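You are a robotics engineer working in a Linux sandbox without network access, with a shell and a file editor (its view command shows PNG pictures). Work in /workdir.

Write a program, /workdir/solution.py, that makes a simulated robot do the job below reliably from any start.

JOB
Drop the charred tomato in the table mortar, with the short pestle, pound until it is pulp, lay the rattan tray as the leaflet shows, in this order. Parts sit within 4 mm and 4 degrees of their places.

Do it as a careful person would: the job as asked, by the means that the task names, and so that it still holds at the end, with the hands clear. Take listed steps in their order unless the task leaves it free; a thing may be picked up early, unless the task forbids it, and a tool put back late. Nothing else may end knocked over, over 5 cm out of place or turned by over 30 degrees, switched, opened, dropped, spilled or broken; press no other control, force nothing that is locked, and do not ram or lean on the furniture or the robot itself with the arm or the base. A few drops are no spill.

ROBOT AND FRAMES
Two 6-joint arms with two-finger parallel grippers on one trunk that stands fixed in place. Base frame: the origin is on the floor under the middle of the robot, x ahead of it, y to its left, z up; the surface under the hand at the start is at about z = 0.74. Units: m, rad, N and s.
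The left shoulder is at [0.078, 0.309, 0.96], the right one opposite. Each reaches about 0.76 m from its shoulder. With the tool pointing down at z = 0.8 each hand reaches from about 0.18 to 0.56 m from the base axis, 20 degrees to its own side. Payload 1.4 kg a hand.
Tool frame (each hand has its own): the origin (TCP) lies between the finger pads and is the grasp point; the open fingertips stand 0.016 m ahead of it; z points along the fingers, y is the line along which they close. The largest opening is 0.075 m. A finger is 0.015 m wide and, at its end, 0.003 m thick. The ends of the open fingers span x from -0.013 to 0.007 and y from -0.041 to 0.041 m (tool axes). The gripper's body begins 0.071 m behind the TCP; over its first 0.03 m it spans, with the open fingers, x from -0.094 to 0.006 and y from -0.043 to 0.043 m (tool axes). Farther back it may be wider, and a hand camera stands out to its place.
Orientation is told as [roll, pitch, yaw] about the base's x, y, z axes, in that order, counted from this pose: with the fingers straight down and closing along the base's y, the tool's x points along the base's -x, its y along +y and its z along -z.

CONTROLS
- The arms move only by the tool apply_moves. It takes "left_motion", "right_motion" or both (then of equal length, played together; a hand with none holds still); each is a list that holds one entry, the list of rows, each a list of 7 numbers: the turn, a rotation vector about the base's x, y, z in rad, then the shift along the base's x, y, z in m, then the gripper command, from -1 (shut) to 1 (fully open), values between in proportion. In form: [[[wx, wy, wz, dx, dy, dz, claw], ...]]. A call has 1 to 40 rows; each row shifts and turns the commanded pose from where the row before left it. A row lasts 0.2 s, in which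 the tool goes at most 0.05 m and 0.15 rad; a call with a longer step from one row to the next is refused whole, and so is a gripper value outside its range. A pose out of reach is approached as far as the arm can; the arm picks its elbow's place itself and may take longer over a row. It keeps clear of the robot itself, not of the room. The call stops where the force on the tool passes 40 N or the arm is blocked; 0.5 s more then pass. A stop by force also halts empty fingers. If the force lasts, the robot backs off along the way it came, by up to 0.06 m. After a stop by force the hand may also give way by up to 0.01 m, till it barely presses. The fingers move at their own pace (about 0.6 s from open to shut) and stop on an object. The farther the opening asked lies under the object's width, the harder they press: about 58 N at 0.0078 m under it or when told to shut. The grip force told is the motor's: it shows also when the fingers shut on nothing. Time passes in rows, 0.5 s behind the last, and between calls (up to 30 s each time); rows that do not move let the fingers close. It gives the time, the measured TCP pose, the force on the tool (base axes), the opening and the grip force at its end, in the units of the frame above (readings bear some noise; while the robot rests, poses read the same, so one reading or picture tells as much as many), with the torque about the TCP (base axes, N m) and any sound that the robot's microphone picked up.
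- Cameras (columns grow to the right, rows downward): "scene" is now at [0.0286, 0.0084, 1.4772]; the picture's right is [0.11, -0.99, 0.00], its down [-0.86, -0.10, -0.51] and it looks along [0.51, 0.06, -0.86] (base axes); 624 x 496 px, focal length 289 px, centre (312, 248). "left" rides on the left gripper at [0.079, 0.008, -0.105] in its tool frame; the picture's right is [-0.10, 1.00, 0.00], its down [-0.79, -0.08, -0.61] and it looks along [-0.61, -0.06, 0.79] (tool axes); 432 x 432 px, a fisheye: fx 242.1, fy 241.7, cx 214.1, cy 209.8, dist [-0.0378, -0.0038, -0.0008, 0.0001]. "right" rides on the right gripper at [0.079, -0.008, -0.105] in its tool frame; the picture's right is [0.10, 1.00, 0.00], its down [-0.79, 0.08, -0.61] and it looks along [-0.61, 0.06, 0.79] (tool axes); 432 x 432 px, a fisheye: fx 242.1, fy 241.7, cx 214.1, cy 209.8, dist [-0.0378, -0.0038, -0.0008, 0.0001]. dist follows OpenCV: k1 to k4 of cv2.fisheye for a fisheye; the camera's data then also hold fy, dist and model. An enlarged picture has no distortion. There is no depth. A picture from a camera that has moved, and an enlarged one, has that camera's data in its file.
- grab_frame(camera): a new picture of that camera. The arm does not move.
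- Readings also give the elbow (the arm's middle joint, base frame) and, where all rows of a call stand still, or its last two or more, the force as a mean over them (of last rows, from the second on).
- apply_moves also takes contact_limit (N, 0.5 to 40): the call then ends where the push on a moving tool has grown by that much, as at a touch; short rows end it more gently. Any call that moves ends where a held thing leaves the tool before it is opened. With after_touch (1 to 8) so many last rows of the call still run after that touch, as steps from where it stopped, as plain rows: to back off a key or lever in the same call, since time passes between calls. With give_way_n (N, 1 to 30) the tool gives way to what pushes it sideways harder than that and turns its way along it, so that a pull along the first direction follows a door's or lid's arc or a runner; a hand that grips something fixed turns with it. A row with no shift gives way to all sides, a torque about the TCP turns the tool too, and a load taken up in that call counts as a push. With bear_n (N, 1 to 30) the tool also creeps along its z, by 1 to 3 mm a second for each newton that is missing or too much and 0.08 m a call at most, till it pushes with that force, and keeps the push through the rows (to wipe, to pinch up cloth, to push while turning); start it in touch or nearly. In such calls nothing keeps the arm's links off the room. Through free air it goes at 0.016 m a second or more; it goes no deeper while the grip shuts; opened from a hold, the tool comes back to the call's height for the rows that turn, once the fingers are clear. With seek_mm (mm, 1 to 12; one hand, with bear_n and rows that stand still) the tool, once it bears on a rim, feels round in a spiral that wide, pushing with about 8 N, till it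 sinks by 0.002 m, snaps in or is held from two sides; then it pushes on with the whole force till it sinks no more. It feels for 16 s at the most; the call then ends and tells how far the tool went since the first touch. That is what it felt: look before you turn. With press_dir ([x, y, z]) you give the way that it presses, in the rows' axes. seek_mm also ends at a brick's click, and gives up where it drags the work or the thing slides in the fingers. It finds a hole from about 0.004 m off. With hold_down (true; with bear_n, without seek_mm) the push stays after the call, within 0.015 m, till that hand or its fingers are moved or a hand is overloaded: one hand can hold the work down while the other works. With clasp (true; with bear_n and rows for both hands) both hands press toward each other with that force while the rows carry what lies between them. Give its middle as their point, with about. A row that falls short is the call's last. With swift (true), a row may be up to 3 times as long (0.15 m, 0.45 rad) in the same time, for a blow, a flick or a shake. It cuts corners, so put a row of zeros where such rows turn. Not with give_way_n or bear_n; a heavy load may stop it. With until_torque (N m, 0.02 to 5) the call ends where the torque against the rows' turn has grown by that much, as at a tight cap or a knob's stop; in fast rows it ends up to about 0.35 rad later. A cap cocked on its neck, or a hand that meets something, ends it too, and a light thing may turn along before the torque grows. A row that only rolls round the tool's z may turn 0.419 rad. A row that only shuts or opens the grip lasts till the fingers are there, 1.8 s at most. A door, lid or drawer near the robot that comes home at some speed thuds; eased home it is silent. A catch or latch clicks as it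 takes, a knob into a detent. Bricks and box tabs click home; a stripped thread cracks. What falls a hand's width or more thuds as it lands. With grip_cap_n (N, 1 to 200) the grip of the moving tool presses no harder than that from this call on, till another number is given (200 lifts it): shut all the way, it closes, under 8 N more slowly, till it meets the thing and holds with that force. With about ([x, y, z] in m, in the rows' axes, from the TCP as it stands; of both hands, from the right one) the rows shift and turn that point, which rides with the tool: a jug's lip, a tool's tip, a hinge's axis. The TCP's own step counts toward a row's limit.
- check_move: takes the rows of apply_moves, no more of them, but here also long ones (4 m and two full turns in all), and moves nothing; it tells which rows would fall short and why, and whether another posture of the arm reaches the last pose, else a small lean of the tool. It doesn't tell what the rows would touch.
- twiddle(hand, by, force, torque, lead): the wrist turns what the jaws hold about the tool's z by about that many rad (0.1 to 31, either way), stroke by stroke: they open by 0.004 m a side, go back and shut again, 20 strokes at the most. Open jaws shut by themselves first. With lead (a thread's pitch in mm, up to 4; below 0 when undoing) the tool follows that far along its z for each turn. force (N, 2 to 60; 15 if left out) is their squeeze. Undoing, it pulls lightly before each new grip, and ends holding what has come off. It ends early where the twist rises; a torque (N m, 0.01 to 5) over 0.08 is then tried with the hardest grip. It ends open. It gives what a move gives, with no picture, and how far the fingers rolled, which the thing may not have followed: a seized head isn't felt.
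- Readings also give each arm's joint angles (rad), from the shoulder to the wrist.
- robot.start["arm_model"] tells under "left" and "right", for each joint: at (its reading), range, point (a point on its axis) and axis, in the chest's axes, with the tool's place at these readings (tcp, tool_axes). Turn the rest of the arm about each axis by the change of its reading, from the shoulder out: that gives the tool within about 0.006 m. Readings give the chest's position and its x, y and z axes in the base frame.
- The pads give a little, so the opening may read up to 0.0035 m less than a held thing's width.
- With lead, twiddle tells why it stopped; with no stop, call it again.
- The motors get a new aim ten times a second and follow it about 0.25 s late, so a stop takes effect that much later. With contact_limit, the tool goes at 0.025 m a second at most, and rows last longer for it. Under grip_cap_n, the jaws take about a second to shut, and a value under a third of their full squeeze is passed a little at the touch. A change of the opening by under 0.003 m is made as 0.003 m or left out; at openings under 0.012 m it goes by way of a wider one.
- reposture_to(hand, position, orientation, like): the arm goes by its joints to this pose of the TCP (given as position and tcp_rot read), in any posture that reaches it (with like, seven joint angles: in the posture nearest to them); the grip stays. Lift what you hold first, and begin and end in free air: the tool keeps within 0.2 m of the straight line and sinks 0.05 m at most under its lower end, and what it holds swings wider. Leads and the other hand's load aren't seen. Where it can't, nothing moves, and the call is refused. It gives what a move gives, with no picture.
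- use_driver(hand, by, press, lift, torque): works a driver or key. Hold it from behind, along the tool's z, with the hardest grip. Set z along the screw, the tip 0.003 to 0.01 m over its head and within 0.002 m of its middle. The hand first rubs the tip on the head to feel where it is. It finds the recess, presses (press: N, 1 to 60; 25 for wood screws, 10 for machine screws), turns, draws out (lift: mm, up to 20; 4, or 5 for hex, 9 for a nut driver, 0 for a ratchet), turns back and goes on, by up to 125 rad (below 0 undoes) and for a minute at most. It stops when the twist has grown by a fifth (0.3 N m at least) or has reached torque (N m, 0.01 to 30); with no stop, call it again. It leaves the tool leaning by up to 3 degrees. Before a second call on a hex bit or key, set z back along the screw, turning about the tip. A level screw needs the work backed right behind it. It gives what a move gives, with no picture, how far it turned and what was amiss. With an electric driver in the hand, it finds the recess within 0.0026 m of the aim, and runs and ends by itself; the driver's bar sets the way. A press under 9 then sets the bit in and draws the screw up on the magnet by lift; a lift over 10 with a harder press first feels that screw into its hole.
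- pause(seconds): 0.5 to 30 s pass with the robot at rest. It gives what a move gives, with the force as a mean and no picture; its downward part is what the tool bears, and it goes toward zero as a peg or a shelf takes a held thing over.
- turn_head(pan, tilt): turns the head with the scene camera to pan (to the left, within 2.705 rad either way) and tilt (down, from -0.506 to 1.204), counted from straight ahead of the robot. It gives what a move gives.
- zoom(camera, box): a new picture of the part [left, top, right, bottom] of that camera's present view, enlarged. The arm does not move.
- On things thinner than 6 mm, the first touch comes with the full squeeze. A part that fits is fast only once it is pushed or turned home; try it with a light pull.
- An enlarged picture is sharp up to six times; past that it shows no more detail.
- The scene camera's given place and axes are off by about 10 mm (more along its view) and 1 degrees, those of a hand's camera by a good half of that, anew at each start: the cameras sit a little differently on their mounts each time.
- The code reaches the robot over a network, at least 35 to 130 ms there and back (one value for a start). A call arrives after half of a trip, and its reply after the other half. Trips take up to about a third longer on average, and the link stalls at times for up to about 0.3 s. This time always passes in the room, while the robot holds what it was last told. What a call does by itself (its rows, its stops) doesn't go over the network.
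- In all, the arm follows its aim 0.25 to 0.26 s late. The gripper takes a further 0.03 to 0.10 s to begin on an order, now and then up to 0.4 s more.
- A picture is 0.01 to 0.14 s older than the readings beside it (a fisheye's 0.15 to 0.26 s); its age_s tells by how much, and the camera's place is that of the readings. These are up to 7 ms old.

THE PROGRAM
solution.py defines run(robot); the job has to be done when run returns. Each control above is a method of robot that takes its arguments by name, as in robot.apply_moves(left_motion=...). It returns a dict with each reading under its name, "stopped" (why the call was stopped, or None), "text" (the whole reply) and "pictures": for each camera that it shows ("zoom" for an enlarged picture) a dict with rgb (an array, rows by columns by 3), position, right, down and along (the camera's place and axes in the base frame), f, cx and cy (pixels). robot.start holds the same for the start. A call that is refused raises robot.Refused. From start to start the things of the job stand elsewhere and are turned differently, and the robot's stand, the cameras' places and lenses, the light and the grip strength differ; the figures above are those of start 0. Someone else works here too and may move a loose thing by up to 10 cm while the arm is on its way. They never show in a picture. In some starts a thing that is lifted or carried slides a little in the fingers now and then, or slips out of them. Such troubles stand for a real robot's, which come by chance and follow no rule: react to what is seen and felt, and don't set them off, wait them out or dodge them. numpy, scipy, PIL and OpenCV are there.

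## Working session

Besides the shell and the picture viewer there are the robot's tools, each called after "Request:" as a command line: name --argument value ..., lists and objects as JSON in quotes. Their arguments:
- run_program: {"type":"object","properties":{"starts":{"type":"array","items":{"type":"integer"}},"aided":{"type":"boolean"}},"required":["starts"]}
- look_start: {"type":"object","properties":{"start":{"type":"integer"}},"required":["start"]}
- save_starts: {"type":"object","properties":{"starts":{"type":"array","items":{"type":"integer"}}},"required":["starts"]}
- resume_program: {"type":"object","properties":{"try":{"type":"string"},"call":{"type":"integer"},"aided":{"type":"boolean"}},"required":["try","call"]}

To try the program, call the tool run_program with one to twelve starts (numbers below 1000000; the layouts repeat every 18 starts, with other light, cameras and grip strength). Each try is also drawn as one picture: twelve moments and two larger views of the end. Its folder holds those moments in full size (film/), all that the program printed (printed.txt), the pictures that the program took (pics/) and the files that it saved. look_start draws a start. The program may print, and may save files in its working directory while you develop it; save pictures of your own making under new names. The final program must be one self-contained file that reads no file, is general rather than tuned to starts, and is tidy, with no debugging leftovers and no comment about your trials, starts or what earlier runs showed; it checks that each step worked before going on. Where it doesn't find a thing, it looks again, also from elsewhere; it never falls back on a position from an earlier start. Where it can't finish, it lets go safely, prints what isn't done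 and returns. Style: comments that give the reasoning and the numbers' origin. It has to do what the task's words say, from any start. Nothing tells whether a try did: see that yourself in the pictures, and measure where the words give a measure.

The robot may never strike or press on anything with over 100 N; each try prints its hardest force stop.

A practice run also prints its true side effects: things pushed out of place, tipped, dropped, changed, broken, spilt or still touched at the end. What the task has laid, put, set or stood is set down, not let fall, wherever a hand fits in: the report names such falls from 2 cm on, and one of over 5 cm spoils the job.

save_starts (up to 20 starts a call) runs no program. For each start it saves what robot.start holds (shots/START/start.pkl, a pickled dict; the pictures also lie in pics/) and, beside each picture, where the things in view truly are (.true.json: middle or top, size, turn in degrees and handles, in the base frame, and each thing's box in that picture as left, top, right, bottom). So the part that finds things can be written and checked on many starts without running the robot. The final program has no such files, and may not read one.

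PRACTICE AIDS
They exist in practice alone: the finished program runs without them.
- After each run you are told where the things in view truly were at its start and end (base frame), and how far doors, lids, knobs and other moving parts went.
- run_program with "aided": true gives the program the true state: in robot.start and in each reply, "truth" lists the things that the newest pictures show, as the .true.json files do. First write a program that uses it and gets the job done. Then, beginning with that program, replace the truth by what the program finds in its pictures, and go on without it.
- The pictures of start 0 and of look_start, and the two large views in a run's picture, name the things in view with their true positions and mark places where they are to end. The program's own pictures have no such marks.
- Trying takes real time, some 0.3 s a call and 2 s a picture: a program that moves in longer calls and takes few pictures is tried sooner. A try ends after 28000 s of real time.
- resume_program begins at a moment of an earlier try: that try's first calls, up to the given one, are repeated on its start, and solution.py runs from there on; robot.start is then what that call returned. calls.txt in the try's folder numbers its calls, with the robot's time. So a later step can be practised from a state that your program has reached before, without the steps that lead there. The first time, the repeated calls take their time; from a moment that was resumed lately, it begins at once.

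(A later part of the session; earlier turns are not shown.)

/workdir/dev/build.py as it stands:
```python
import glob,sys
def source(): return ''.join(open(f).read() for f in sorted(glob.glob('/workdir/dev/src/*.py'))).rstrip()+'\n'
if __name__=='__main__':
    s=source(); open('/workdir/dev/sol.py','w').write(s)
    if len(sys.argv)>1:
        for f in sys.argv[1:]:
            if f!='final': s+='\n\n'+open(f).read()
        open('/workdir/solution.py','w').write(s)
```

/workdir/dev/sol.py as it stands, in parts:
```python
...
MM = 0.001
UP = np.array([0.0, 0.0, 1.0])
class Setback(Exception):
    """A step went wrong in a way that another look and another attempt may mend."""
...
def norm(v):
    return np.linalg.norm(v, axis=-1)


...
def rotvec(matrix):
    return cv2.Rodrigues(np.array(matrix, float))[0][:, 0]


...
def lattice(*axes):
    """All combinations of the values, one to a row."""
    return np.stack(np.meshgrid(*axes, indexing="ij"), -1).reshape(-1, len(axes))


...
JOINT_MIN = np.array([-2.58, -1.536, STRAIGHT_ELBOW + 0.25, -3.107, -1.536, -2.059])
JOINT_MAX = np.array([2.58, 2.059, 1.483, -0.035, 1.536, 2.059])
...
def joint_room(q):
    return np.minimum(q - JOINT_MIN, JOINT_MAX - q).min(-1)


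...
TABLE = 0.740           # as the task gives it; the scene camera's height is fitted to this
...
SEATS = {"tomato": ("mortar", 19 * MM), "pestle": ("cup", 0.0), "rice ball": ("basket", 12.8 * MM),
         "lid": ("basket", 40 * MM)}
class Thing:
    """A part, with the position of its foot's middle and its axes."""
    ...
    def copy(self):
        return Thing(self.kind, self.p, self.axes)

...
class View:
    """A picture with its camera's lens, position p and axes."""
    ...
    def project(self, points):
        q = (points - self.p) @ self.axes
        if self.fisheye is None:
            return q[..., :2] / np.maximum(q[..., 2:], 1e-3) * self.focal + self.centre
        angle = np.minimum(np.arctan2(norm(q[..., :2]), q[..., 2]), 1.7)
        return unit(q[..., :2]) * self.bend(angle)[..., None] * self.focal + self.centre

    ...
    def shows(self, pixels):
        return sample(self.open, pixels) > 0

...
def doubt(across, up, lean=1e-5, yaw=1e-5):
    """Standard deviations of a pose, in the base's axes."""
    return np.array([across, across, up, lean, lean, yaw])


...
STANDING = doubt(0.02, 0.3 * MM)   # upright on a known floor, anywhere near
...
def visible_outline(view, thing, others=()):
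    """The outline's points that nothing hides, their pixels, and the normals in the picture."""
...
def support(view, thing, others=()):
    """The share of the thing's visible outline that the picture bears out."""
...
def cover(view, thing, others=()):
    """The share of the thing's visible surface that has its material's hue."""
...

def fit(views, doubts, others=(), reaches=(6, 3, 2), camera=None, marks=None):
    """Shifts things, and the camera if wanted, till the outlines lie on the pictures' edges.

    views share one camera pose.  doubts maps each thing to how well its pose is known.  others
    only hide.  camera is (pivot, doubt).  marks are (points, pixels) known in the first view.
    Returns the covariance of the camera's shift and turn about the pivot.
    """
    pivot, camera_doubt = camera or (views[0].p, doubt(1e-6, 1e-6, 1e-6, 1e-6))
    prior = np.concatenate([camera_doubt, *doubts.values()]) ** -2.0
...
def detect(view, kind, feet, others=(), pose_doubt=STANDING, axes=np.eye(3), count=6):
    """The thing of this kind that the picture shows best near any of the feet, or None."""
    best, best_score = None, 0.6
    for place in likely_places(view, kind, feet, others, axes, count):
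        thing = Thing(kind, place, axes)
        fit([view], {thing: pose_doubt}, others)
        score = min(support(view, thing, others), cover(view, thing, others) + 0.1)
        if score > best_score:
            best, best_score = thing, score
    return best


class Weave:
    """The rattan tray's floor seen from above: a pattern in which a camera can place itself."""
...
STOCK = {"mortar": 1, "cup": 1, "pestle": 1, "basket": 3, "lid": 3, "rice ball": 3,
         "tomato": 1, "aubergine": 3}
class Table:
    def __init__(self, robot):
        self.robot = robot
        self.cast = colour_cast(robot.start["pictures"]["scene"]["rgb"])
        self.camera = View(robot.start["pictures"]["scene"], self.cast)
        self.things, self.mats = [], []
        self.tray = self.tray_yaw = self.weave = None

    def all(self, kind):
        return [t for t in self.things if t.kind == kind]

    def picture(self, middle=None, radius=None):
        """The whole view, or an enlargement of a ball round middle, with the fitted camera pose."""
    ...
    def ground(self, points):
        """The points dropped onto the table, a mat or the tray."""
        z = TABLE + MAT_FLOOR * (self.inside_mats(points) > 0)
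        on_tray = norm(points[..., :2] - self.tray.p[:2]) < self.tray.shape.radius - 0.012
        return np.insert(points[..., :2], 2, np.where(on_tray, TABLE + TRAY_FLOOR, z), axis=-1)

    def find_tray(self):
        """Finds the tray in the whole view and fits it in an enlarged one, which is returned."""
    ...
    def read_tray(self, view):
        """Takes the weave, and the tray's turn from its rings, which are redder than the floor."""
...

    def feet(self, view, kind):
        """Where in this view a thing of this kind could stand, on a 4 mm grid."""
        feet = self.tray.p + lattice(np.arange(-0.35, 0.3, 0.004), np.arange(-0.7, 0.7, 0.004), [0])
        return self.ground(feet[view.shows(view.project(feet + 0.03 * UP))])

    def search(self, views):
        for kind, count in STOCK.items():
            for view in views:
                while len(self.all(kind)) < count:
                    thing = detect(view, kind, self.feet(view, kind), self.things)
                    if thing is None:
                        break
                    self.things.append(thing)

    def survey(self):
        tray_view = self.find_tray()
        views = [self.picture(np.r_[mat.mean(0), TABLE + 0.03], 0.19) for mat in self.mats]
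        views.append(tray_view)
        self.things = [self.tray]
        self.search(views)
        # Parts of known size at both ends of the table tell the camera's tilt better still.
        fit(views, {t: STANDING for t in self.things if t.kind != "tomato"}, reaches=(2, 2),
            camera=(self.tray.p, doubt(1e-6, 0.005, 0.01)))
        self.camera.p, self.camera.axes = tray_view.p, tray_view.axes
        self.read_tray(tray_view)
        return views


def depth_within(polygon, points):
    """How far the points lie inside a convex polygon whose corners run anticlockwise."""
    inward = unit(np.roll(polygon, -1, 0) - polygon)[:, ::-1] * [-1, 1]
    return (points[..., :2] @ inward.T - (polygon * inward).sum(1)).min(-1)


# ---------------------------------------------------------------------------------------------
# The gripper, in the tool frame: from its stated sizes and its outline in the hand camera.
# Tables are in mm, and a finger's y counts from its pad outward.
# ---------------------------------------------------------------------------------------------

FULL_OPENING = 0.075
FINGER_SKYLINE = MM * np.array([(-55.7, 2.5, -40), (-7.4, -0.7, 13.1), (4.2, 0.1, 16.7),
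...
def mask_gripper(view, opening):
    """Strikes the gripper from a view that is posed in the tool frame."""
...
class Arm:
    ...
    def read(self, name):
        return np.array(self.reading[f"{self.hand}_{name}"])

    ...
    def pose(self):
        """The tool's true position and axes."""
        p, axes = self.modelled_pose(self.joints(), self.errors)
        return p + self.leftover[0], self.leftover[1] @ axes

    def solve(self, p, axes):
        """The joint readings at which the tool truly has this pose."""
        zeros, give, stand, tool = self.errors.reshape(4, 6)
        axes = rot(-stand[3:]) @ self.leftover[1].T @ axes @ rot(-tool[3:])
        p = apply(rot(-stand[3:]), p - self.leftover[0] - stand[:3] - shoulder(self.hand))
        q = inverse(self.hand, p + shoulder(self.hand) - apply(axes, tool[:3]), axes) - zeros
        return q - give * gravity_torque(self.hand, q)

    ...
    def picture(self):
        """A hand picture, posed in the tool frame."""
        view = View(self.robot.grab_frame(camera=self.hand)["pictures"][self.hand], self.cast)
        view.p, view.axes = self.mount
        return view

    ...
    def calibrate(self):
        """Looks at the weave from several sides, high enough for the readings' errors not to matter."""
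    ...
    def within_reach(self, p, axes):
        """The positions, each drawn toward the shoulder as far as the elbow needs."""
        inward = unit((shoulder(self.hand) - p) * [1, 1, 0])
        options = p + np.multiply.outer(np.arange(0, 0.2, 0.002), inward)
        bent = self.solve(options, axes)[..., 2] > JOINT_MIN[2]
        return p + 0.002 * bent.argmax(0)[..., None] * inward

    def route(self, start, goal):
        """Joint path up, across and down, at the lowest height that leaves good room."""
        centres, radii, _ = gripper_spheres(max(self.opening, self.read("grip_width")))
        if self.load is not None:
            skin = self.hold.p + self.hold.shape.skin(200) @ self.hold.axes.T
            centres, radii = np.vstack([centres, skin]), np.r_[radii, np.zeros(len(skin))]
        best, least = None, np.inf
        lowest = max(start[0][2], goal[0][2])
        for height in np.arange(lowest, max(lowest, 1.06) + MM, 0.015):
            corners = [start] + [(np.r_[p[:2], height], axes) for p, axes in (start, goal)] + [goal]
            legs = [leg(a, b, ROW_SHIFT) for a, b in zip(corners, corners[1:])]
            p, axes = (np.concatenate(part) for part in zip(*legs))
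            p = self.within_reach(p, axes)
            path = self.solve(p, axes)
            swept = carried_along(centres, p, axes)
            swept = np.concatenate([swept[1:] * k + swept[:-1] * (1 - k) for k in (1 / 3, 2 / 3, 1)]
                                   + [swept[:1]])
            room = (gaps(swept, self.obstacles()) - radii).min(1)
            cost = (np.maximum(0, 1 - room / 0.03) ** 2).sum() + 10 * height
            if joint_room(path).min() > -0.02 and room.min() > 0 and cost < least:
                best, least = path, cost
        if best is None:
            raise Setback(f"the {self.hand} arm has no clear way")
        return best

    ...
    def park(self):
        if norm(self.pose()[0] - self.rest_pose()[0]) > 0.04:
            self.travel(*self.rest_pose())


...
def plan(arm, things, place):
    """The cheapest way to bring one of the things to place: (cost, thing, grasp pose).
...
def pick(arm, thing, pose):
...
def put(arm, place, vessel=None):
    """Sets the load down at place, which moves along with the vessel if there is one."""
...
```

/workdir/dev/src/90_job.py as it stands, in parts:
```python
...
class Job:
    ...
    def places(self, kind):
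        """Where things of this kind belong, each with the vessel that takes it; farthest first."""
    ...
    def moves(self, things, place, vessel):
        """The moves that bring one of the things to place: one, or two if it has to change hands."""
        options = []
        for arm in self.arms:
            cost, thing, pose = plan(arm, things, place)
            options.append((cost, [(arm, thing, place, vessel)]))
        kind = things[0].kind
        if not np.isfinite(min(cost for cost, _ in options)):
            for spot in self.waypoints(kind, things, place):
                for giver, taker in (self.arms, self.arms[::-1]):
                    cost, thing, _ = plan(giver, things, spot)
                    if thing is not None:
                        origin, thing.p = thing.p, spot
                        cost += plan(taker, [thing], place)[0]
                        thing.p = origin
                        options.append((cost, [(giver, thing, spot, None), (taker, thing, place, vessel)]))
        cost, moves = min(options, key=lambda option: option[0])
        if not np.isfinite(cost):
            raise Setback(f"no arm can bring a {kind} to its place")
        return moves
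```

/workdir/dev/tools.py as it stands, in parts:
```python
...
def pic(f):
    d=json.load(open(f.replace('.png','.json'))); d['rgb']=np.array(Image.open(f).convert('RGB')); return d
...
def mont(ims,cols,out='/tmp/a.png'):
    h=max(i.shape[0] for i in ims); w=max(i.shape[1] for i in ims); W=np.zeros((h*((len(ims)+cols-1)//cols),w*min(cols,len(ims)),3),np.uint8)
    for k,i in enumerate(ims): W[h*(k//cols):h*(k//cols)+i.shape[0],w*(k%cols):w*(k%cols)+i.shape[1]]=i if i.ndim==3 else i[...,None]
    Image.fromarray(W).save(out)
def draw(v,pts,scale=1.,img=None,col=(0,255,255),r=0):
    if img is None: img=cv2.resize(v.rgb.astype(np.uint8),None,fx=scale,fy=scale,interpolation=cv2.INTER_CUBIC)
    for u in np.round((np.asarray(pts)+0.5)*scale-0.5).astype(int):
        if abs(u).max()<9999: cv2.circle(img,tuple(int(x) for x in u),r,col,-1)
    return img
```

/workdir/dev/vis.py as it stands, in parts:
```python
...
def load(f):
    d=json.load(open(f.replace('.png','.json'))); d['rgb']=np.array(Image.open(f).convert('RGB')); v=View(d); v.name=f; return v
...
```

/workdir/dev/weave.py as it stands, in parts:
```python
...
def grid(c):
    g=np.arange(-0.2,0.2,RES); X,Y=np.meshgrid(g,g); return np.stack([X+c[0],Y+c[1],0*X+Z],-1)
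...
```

```bash
cd /workdir/dev
cat > t2d.py <<'EOF'
import build
src=build.source
build.source=lambda: src().replace('''            if joint_room(path).min() > -0.02 and''','''            DBG.append((round(height,3),round(joint_room(path).min(),2),int(joint_room(path).argmin()),len(path),int(np.minimum(path-JOINT_MIN,JOINT_MAX-path).min(0).argmin()),round(room.min()*1000,1),int(room.argmin()%(len(path)-1))))
            if joint_room(path).min() > -0.02 and''').replace("best, least = None, np.inf","best, least, DBG = None, np.inf, []").replace('''            raise Setback(f"the {self.hand} arm has no clear''','''            print(self.hand,self.load and self.load.kind,start[0],goal[0],np.array(DBG[::3]).tolist())
            raise Setback(f"the {self.hand} arm has no clear''')
exec(open('t2.py').read())
EOF
python t2d.py 0 3
```

```text
right None [ 0.25 -0.46  1.03] [ 0.54 -0.28  0.8 ] [[1.03, -0.07, 9.0, 18.0, 3.0, 15.9, 16.0]]
right None [ 0.25 -0.46  1.03] [ 0.55 -0.37  0.82] [[1.03, -0.1, 8.0, 17.0, 3.0, 21.6, 15.0]]
left None [0.25 0.46 1.03] [0.51 0.44 0.82] [[1.03, -0.05, 8.0, 16.0, 3.0, 16.7, 14.0]]
0 [0.54 0.04] | FAIL s no clear way | R37:1 | R24:0>(0.808) L24:0 R27:0 R24:0 | L45:1 L27:0 L27:0 | R15:0>(0.745) L48:20g36 R39:17g33 FAIL s no clear way | L51:1 FAIL s no clear way L30:0 33
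left None [0.25 0.46 1.03] [0.54 0.53 0.82] [[1.03, -0.06, 9.0, 17.0, 3.0, 16.7, 15.0]]
3 [0.41 0.09] | R15:4g12 | L37:1 | R18:0>(0.745) L18:0 R18:0 R18:0 | L27:0 L27:0 L27:0 | R39:17g33 R30:16g33 R3:14g30 | L21:0 L15:0 FAIL s no clear way 28
```

```bash
cd /workdir/dev
cat > ed.py <<'EOF'
import glob
def sub(old,new,count=1):
    hits=[f for f in glob.glob('/workdir/dev/src/*.py') if old in open(f).read()]
    assert len(hits)==1,(len(hits),old[:80])
    s=open(hits[0]).read(); assert s.count(old)==count,(s.count(old),old[:80]); open(hits[0],'w').write(s.replace(old,new))
def span(a,b,new):
    """replace from a up to (not including) b; b None = end of file"""
    hits=[f for f in glob.glob('/workdir/dev/src/*.py') if a in open(f).read()]
    assert len(hits)==1,(len(hits),a[:80])
    s=open(hits[0]).read(); assert s.count(a)==1,a; i=s.index(a); j=len(s) if b is None else s.index(b,i+1); open(hits[0],'w').write(s[:i]+new+s[j:])
EOF
python - <<'EOF'
from ed import *
sub('''        lowest = max(start[0][2], goal[0][2])
        for height in np.arange(lowest, max(lowest, 1.06) + MM, 0.015):
            corners = [start] + [(np.r_[p[:2], height], axes) for p, axes in (start, goal)] + [goal]
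''','''        for height in np.arange(min(start[0][2], goal[0][2], 1.05), 1.06, 0.015):
            raised = [(np.r_[p[:2], max(p[2], height)], axes) for p, axes in (start, goal)]
            corners = [start, *raised, goal]
''')
sub('''as far as the elbow needs."""''','''as far as the joints need."""''')
sub('''        bent = self.solve(options, axes)[..., 2] > JOINT_MIN[2]
        return p + 0.002 * bent.argmax(0)''','''        reached = joint_room(self.solve(options, axes)) > 0
        return p + 0.002 * reached.argmax(0)''')
span('''    def feet(self, view, kind):''','''def depth_within''','''    def feet(self, view, kind):
        """Where in this view a thing of this kind could stand, on a 4 mm grid."""
        feet = self.tray.p + lattice(np.arange(-0.35, 0.3, 0.004), np.arange(-0.7, 0.7, 0.004), [0])
        feet = self.ground(feet[view.shows(view.project(feet + 0.03 * UP))])
        vessel, height = SEATS.get(kind, (None, 0))
        for thing in self.all(vessel):
            feet[norm((feet - thing.p)[:, :2]) < 0.015, 2] = thing.p[2] + height
        return feet

    def missing(self):
        return [kind for kind, count in self.stock.items() if len(self.all(kind)) < count]

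    def search(self, views):
        for kind in self.missing():
            for view in views:
                while kind in self.missing():
                    thing = detect(view, kind, self.feet(view, kind), self.things)
                    if thing is None:
                        break
                    self.things.append(thing)

    def mat_pictures(self):
        return [self.picture(np.r_[mat.mean(0), TABLE + 0.03], 0.19) for mat in self.mats]

    def survey(self):
        """The first look: finds everything, and the scene camera's own errors."""
        views = [self.find_tray()] + self.mat_pictures()
        self.things = [self.tray]
        self.search(views[::-1])
        # Parts of known size at both ends of the table tell the camera's tilt better still.
        fit(views, {t: STANDING for t in self.things if t.kind != "tomato"}, reaches=(2, 2),
            camera=(self.tray.p, doubt(1e-6, 0.005, 0.01)))
        self.camera.p, self.camera.axes = views[0].p, views[0].axes
        self.read_tray(views[0])
        return views

    def review(self):
        """Measures every part again, and looks for those that are no longer where they were."""
        views = [self.picture(self.tray.p + 0.09 * UP, 0.18)] + self.mat_pictures()
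        for thing in self.things[1:]:
            view = max(views, key=lambda v: len(visible_outline(v, thing)[0]))
            if not view.shows(view.project(thing.middle)):
                view = self.picture(thing.middle, 0.15)
                views.append(view)
            if len(visible_outline(view, thing, self.things)[0]) < 15:
                continue
            before = thing.p
            fit([view], {thing: doubt(3 * MM, 0.01 * MM)}, self.things, (5, 3, 2))
            if likeness(view, thing, self.things) < 0.45 or norm(thing.p - before) > 0.008:
                self.things.remove(thing)
        self.search(views[::-1])
        return views


''')
sub("self.things, self.mats = [], []","self.things, self.mats, self.stock = [], [], dict(STOCK)")
sub('''def fit(views''','''def likeness(view, thing, others=()):
    return min(support(view, thing, others), cover(view, thing, others) + 0.1)


def fit(views''')
sub("score = min(support(view, thing, others), cover(view, thing, others) + 0.1)","score = likeness(view, thing, others)")
open('src/90_job.py','a').write('''''')
sub('''        return moves

''','''        return moves

    def review(self):
        for arm in self.arms:
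            arm.park()
        self.table.review()

    def carry(self, things, place, vessel):
        for arm, thing, spot, holder in self.moves(things, place, vessel):
            pick(arm, thing, plan(arm, [thing], spot)[2])
            put(arm, spot, holder)
            self.review()

''')
EOF
cat > wrap.py <<'EOF'
# ======== development wrapper ========
import pickle, time, copy, traceback, os, glob
cv2.setNumThreads(1)
np.set_printoptions(precision=1, suppress=True, linewidth=200)
LOG = open('log.txt', 'w'); REC = open('rec.pkl', 'wb'); STATE = {'n': 0, 't': 0, 'job': None}
def log(*a): print(f"{STATE['n']:3d} {STATE['t']:.0f}", *a, file=LOG, flush=True)
def rec(kind, **k): pickle.dump(dict(kind=kind, n=STATE['n'], **k), REC); REC.flush()
def ser(t): return None if t is None else (t.kind, t.p.copy(), t.axes.copy())
def arm_state(a): return dict({k: copy.copy(v) for k, v in a.__dict__.items() if k not in ('robot', 'table', 'reading', 'load', 'hold', 'view')}, reading={k: v for k, v in a.reading.items() if k not in ('pictures', 'arm_model', 'truth')}, hold=ser(a.hold), load=a.table.things.index(a.load) if a.load in a.table.things else None)
def table_state(T): return dict(things=[ser(t) for t in T.things], mats=T.mats, stock=dict(T.stock), tray_yaw=T.tray_yaw, cam=(T.camera.p, T.camera.axes), cast=T.cast)
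class Spy:
    def __init__(s, r): s.r = r; s.start = r.start; s.Refused = r.Refused
    def __getattr__(s, name):
        def f(**k):
            o = getattr(s.r, name)(**k); STATE['n'] += 1; STATE['t'] = o.get('time', STATE['t'])
            rec('call', name=name, args=k, reply={a: b for a, b in o.items() if a != 'pictures'})
            extra = [l for l in o['text'].split('\n') if not l.startswith(('time', 'left_', 'right_', 'chest', 'head')) and l.strip()] if name == 'apply_moves' else []
            if o.get('stopped') or any(w in o['text'] for w in ('sound', 'heard', 'reach', 'thud')): log('  !!', o.get('stopped'), extra)
            return o
        return f
def around(owner, name):
    def deco(fn):
        orig = owner[name] if isinstance(owner, dict) else getattr(owner, name)
        w = lambda *a, **k: fn(orig, *a, **k)
        owner.__setitem__(name, w) if isinstance(owner, dict) else setattr(owner, name, w)
    return deco
G = globals()
@around(Arm, 'look')
def _(orig, a, *x, **k):
    before = dict(arm=arm_state(a), table=table_state(a.table)); p0, R0 = a.pose(); h0 = ser(a.hold)
    try: return orig(a, *x, **k)
    finally:
        p, R = a.pose(); rec('look', before=before, arm=arm_state(a), table=table_state(a.table), pose=(p, R))
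        log('  look', (p - p0) * 1e3, np.degrees(rotvec(R @ R0.T)), *(['held', (a.hold.p - h0[1]) * 1e3, np.degrees(rotvec(a.hold.axes @ h0[2].T)), 'lean %.1f' % np.degrees(a.load.lean)] if h0 and a.hold else []))
@around(Arm, 'calibrate')
def _(orig, a):
    m = a.mount[0]; orig(a); e = a.errors; log('calibrated', a.hand, len(a.sightings), 'mount', (a.mount[0] - m) * 1e3, np.degrees(e[:6]), e[12:15] * 1e3, np.degrees(e[15:18]))
@around(Arm, 'settle')
def _(orig, a, p, axes, tol, point=np.zeros(3), **k):
    off = lambda: (a.pose()[0] + a.pose()[1] @ point - p - axes @ point) * 1e3
    o = off(); n = STATE['n']; r = orig(a, p, axes, tol, point, **k); log('  settle', STATE['n'] - n, o, off(), 'ang %.1f' % np.degrees(norm(rotvec(a.pose()[1] @ axes.T)))); return r
@around(Arm, 'take_up')
def _(orig, a, t): orig(a, t); log('  gripped w %.1f f %.1f' % (a.read('grip_width') * 1e3, a.read('grip_force')))
@around(G, 'sight')
def _(orig, a, t, *x, **k): p = t.p; r = orig(a, t, *x, **k); log('  sight', t.kind, (t.p - p) * 1e3); return r
@around(G, 'pick')
def _(orig, a, t, pose, *x): log('PICK', a.hand, t.kind, t.p * 1e3, 'tilt %.0f' % np.degrees(np.arccos(-pose[1][2, 2]))); return orig(a, t, pose, *x)
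@around(G, 'put')
def _(orig, a, place, *x): STATE['place'] = place; log(' PUT', place * 1e3); return orig(a, place, *x)
@around(G, 'let_go')
def _(orig, a, *x): log('  release off', (a.load.p - STATE.get('place', 0)) * 1e3, 'lean %.1f' % np.degrees(a.load.lean), 'F', a.read('ft_force')); return orig(a, *x)
@around(Table, 'read_tray')
def _(orig, T, v): orig(T, v); rec('weave', rgb=v.rgb.astype(np.uint8), pose=(v.p, v.axes), focal=v.focal, centre=v.centre, tray=ser(T.tray)); log('tray', T.tray.p * 1e3, round(np.degrees(T.tray_yaw), 1), 'missing', T.missing())
@around(Table, 'review')
def _(orig, T, *x):
    before = table_state(T); old = {t: t.p for t in T.things}; n = STATE['n']; V = orig(T, *x)
    rec('review', first=n + 1, before=before, table=table_state(T), arms=[arm_state(a) for a in STATE['job'].arms], job={k: v for k, v in STATE['job'].__dict__.items() if isinstance(v, (bool, int, float))})
    log('review', *[f'{t.kind} {(t.p - old[t]) * 1e3}' for t in T.things if t in old and norm(t.p - old[t]) > 1e-3], *[f'LOST {t.kind}' for t in old if t not in T.things], *[f'NEW {t.kind} {t.p * 1e3} {np.degrees(t.lean):.0f}' for t in T.things if t not in old]); return V
@around(Job, '__init__')
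def _(orig, j, r): orig(j, r); STATE['job'] = j
def records(d):
    f = open(d + '/rec.pkl', 'rb'); out = []
    while True:
        try: out.append(pickle.load(f))
        except EOFError: return out
def restore(robot, d, n):
    """The job as it was at the review that ended with call n."""
    import json
    from PIL import Image
    R = records(d); s = [r for r in R if r['kind'] == 'review' and r['n'] == n][0]; w = [r for r in R if r['kind'] == 'weave' and r['n'] <= n][-1]
    robot.start = dict(robot.start, pictures={c: dict(json.load(open(f'{d}/pics/000_{c}.json')), rgb=np.array(Image.open(f'{d}/pics/000_{c}.png').convert('RGB'))) for c in ('scene', 'left', 'right')})
    j = Job(robot); T = j.table; t = s['table']; T.things = [Thing(*x) for x in t['things']]; T.tray = T.all('tray')[0]; T.mats, T.stock, T.tray_yaw = t['mats'], t['stock'], t['tray_yaw']; T.camera.p, T.camera.axes = t['cam']
    v = View(dict(robot.start['pictures']['scene'], rgb=w['rgb']), T.cast); v.p, v.axes = w['pose']; v.focal, v.centre = w['focal'], w['centre']; T.read_tray(v)
    for a, st in zip(j.arms, s['arms']): a.__dict__.update(st)
    j.__dict__.update(s['job'])
    return j
_run = G.get('run')
def run(robot):
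    t0 = time.time(); c0 = time.process_time()
    try: G.get('experiment', _run)(Spy(robot))
    except Exception: log(traceback.format_exc()); print(traceback.format_exc()[-600:])
    log('end: real %.0f cpu %.0f' % (time.time() - t0, time.process_time() - c0))
EOF
cat > x1.py <<'EOF'
def experiment(robot):
    j = Job(robot); T = j.table
    for a in j.arms: a.park()
    T.survey()
    for a in j.arms: a.calibrate(); a.park()
    j.review()
    j.carry(T.all('tomato'), *j.places('tomato')[0])
    T.picture(T.all('mortar')[0].middle, 0.07)
EOF
python build.py wrap.py x1.py; python t2.py 0 3
```

```text
0 [0.54 0.04] | R15:4g12 | R37:1 | R24:0>(0.808) L24:0 R27:0 R24:0 | L45:1 L27:0 L27:0 | R15:0>(0.745) L48:20g36 R39:17g33 R12:14g30 | L51:1 L15:0 L30:0 42
3 [0.41 0.09] | R15:4g12 | L37:1 | R18:0>(0.745) L18:0 R18:0 R18:0 | L27:0 L27:0 L27:0 | R39:17g33 R30:16g33 R3:14g30 | L21:0 L15:0 L15:0 28
```

Request:
run_program --starts '[1]'

```text
start 1: the program ran to its end; ended at 76 s after 28 calls; force stops 0; side effects: none; picture: runs/005_start1/film.png
truly, at the start (base frame, m): charred tomato middle [0.507, -0.291, 0.761], turned -64.0 degrees; table mortar middle [0.363, -0.262, 0.786], turned -84.0 degrees; short pestle middle [0.488, -0.21, 0.815], turned -84.0 degrees; rattan tray middle [0.483, 0.04, 0.783], turned -90.0 degrees; rice basket middle [0.356, 0.338, 0.779], turned -81.0 degrees; sticky rice ball middle [0.348, -0.4, 0.767], turned -84.0 degrees; basket lid middle [0.338, 0.456, 0.771], turned -81.0 degrees; round aubergine middle [0.6, -0.372, 0.762], turned -84.0 degrees; rice basket middle [0.467, 0.355, 0.779], turned -81.0 degrees; sticky rice ball middle [0.433, -0.39, 0.767], turned -84.0 degrees; basket lid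 middle [0.448, 0.474, 0.771], turned -81.0 degrees; round aubergine middle [0.592, -0.297, 0.762], turned -84.0 degrees; rice basket middle [0.578, 0.372, 0.779], turned -81.0 degrees; sticky rice ball middle [0.517, -0.381, 0.767], turned -84.0 degrees; basket lid middle [0.559, 0.491, 0.771], turned -81.0 degrees; round aubergine middle [0.583, -0.223, 0.762], turned -84.0 degrees
truly, at the end (base frame, m): charred tomato middle [0.507, -0.291, 0.761], turned -64.0 degrees; table mortar middle [0.363, -0.262, 0.786], turned -84.0 degrees; short pestle middle [0.488, -0.21, 0.815], turned -84.0 degrees; rattan tray middle [0.483, 0.04, 0.783], turned -90.0 degrees; rice basket middle [0.356, 0.338, 0.779], turned -81.0 degrees; sticky rice ball middle [0.348, -0.4, 0.767], turned -84.0 degrees; basket lid middle [0.338, 0.456, 0.771], turned -81.0 degrees; round aubergine middle [0.6, -0.372, 0.762], turned -84.0 degrees; rice basket middle [0.467, 0.355, 0.779], turned -81.0 degrees; sticky rice ball middle [0.433, -0.39, 0.767], turned -84.0 degrees; basket lid middle [0.448, 0.474, 0.771], turned -81.0 degrees; round aubergine middle [0.592, -0.297, 0.762], turned -84.0 degrees; rice basket middle [0.578, 0.372, 0.779], turned -81.0 degrees; sticky rice ball middle [0.517, -0.381, 0.767], turned -84.0 degrees; basket lid middle [0.559, 0.491, 0.771], turned -81.0 degrees; round aubergine middle [0.583, -0.223, 0.762], turned -84.0 degrees
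^^^^^^^^^^^^^^
  File "solution.py", line 1246, in pick
    sight(arm, thing)
    ~~~~~^^^^^^^^^^^^
  File "solution.py", line 1404, in <lambda>
    w = lambda *a, **k: fn(orig, *a, **k)
                        ~~^^^^^^^^^^^^^^^
  File "solution.py", line 1425, in _
    def _(orig, a, t, *x, **k): p = t.p; r = orig(a, t, *x, **k); log('  sight', t.kind, (t.p - p) * 1e3); return r
                                             ~~~~^^^^^^^^^^^^^^^
  File "solution.py", line 1237, in sight
    raise Setback(f"the {thing.kind} is not where it was")
<run_path>.Setback: the tomato is not where it was
```

```bash
cd /workdir/dev; head -8 ../runs/005_start1/log.txt; tail -1 ../runs/005_start1/log.txt
sed -i "s/print(traceback.format_exc()\[-600:\])/print(traceback.format_exc()[-100:])/" wrap.py
cat >> tools.py <<'EOF'
def rdir(r): return r if os.path.isdir(str(r)) else sorted(glob.glob(f'/workdir/runs/*{r}'))[-1]
def records(d):
    f=open(rdir(d)+'/rec.pkl','rb'); out=[]
    while True:
        try: out.append(pickle.load(f))
        except Exception: return out
def npic(d,n): return pic(glob.glob(f'{rdir(d)}/pics/{n:03d}_*.png')[0])
class Replay:
    Refused=KeyError
    def __init__(s,d,n,reading=None):
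        s.d=rdir(d); s.n=n; s.start=dict(reading or {},pictures={c:pic(f'{s.d}/pics/000_{c}.png') for c in ('scene','left','right')})
    def grab_frame(s,camera): s.n+=1; return {'pictures':{camera:npic(s.d,s.n-1)}}
    def zoom(s,camera,box): s.n+=1; return {'pictures':{'zoom':npic(s.d,s.n-1)}}
_W={}
def table_from(d,R,r,t,n,reading=None):
    T=Table(Replay(d,n,reading)); T.things=[Thing(*x) for x in t['things']]; T.tray=T.all('tray')[0]; T.mats,T.stock,T.tray_yaw=t['mats'],t['stock'],t['tray_yaw']; T.camera.p,T.camera.axes=t['cam']
    w=[x for x in R if x['kind']=='weave' and x['n']<n][-1]
    if (d,w['n']) not in _W:
        v=View(dict(T.robot.start['pictures']['scene'],rgb=w['rgb']),T.cast); v.p,v.axes=w['pose']; v.focal,v.centre=w['focal'],w['centre']; _W.clear(); _W[d,w['n']]=Weave(v,Thing(*w['tray']))
    T.weave=_W[d,w['n']]; return T
def arm_from(d,R,r,before=True):
    s=r['before'] if before else r; st=s['arm']; T=table_from(d,R,r,s['table'],r['n'],st['reading']); a=Arm(T.robot,T,st['hand']); a.__dict__.update({k:v for k,v in st.items() if k!='cast'}); a.sightings=list(a.sightings)
    a.hold=Thing(*st['hold']) if st['hold'] else None; a.load=T.things[st['load']] if st['load'] is not None else None; return a
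def overlay(v,things,scale=1.,hi=None):
    im=draw(v,np.zeros((0,2)),scale)
    for t in things: draw(v,visible_outline(v,t,things)[1],scale,im,(255,0,255) if t is hi else (0,255,255),int(scale>1.6))
    return im
def look_view(d,R,r):
    a=arm_from(d,R,r,False); v=a.picture(); mask_gripper(v,a.read('grip_width')); p,ax=r['pose']; v.p,v.axes=p+ax@a.mount[0],ax@a.mount[1]; return a,v
def label(im,s): return cv2.putText(np.ascontiguousarray(im),str(s),(4,im.shape[0]-8),0,.6,(255,255,0),2)
EOF
cat > show.py <<'EOF'
"""show.py scale cols run:n[,n..] ..."""
from tools import *
scale=float(sys.argv[1]); ims=[]
for arg in sys.argv[3:]:
    d,ns=arg.split(':'); R=records(d)
    for n in ns.split(','):
        raw=n.endswith('r'); n=int(n.rstrip('r'))
        r=[r for r in R if r['kind']=='look' and r['n']==n]; rv=[r for r in R if r['kind']=='review' and r['first']<=n<=r['n']]
        if r and not raw: a,v=look_view(d,R,r[0]); im=overlay(v,a.table.things,scale,a.load)[:int(340*scale)]
        elif rv and not raw: T=table_from(d,R,rv[0],rv[0]['table'],n); v=T.picture(); im=overlay(v,T.things,scale*.692)
        else:
            im=npic(d,n)['rgb']; k=scale*432/im.shape[1]; im=cv2.resize(im,None,fx=k,fy=k,interpolation=cv2.INTER_CUBIC if k>1 else cv2.INTER_AREA)[:int(343*scale)]
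        ims.append(label(im,n))
mont(ims,int(sys.argv[2]))
EOF
python show.py 1.4 3 005_start1:28,17,24
```

```text
  5 3 tray [480.8  40.7 741. ] -0.6 missing []
 13 22 calibrated left 4 mount [  6.    5.5 -13.1] [ 0.1 -0.8  1.   0.9 -0.4 -0.5] [7.1 2.2 3.9] [ 0.3 -0.2  0. ]
 22 45 calibrated right 4 mount [-0.2  2.4 -3.5] [-0.9  0.1 -0.2  1.3  1.1  1.7] [-1.4  3.6  1. ] [-0.   0.  -0.1]
 26 52 review
 26 52 PICK left tomato [607.6 415.2 745. ] tilt 21
 28 76   look [ 0.8 -1.  -4. ] [-0.4  0.2  0.1]
 28 76 Traceback (most recent call last):
  File "solution.py", line 1460, in run
 28 76 end: real 135 cpu 31Traceback (most recent call last):
  File "/workdir/dev/show.py", line 9, in <module>
    if r and not raw: a,v=look_view(d,R,r[0]); im=overlay(v,a.table.things,scale,a.load)[:int(340*scale)]
                          ~~~~~~~~~^^^^^^^^^^
  File "/workdir/dev/tools.py", line 52, in look_view
    a=arm_from(d,R,r,False); v=a.picture(); mask_gripper(v,a.read('grip_width')); p,ax=r['pose']; v.p,v.axes=p+ax@a.mount[0],ax@a.mount[1]; return a,v
                               ~~~~~~~~~^^
  File "/workdir/dev/sol.py", line 941, in picture
    view = View(self.robot.grab_frame(camera=self.hand)["pictures"][self.hand], self.cast)
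                ~~~~~~~~~~~~~~~~~~~~~^^^^^^^^^^^^^^^^^^
  File "/workdir/dev/tools.py", line 35, in grab_frame
    def grab_frame(s,camera): s.n+=1; return {'pictures':{camera:npic(s.d,s.n-1)}}
                                                                 ~~~~^^^^^^^^^^^
  File "/workdir/dev/tools.py", line 30, in npic
    def npic(d,n): return pic(glob.glob(f'{rdir(d)}/pics/{n:03d}_*.png')[0])
                              ~~~~~~~~~~~~~~~~~~~~~~~~~~~~~~~~~~~~~~~~~~^^^
IndexError: list index out of range
```

View /tmp/a.png

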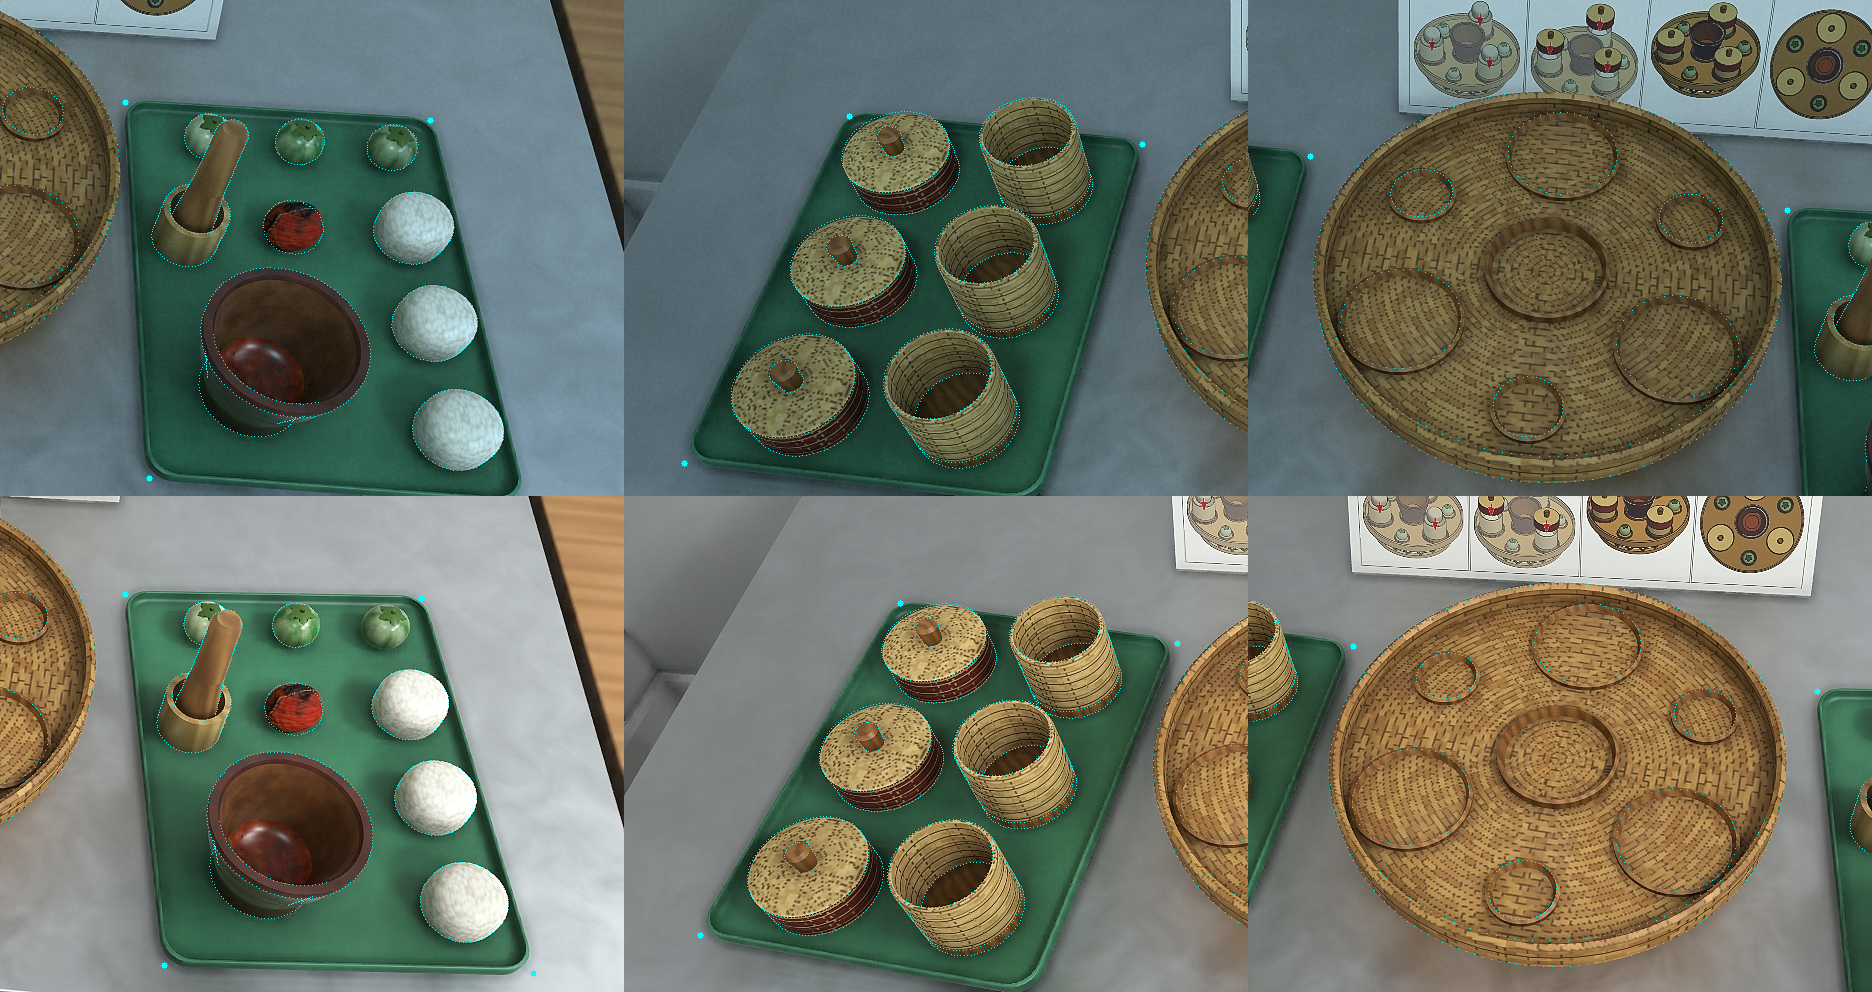

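```bash
cd /workdir/dev; ls ../runs/005_start1/pics/*.png | xargs -n1 basename | tr '\n' ' '; awk '{printf "%s:%s ",$1,substr($4,1,4)}' ../runs/005_start1/calls.txt; python - <<'EOF'
from tools import *
R=records('005_start1'); print([r for r in R if r['kind']=='call'][-1]['reply']['text'][:600]); print([r for r in R if r['kind']=='call'][-2]['reply']['text'][:1500])
EOF
wc -l src/*
```

```text
000_left.png 000_right.png 000_scene.png 002_scene.png 003_zoom.png 004_zoom.png 005_zoom.png 008_left.png 010_left.png 013_left.png 015_left.png 019_right.png 022_right.png 024_right.png 027_right.png 030_zoom.png 031_zoom.png 032_zoom.png 035_left.png 1:appl 2:grab 3:zoom 4:zoom 5:zoom 6:appl 7:grab 8:appl 9:grab 10:appl 11:grab 12:appl 13:grab 14:appl 15:appl 16:grab 17:appl 18:grab 19:appl 20:grab 21:appl 22:grab 23:appl 24:zoom 25:zoom 26:zoom 27:appl 28:grab taken
time: 76.0
left_position: [0.6046, 0.4108, 0.7974]
left_tcp_rot: [-0.014, -0.379, 0.949]
left_ft_force: [3.2, 0.7, -0.1]
left_mean force: [4.42, 0.69, -0.38]
left_moment: [0.01, 0.03, -0.02]
left_grip_width: 0.0661
left_grip_force: 0.0
left_joint angles: [-0.178, 1.206, 0.0, 0.667, 0.984, 1.822, 0.733]
left_elbow: [0.322, 0.3469, 1.0539]
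right_position: [0.2561, -0.4678, 1.0309]
right_tcp_rot: [-0.017, -0.281, -0.415]
right_ft_force: [-1.0, 0.2, -0.3]
right_mean force: [-0.34, 0.08, -0.38]
right_moment: [-0.01, 0.0, -0.04]
right_grip_width: 0.0751
right_grip_force: 0.1
right_joint angles: [-0.702, -0.127, 0.0, 1.73, 1.264, 1.51, -0.274]
right_elbow: [0.0499, -0.2911, 1.222]
left joints allow a turn about the tool's z of: [0.698, -1.222]
chest position: [0.0001, 0.0, 0.9598]
chest axes: [[1.0, 0.0, 0.0], [0.0, 1.0, 0.0], [0.0, 0.0, 1.0]]
head pan, tilt: [0.031, 0.902]
   23 src/00_head.py
  119 src/10_kin.py
  170 src/20_shapes.py
   84 src/30_view.py
  221 src/40_fit.py
  153 src/50_table.py
   96 src/60_gripper.py
  252 src/70_arm.py
  189 src/80_handling.py
   73 src/90_job.py
 1380 total
```

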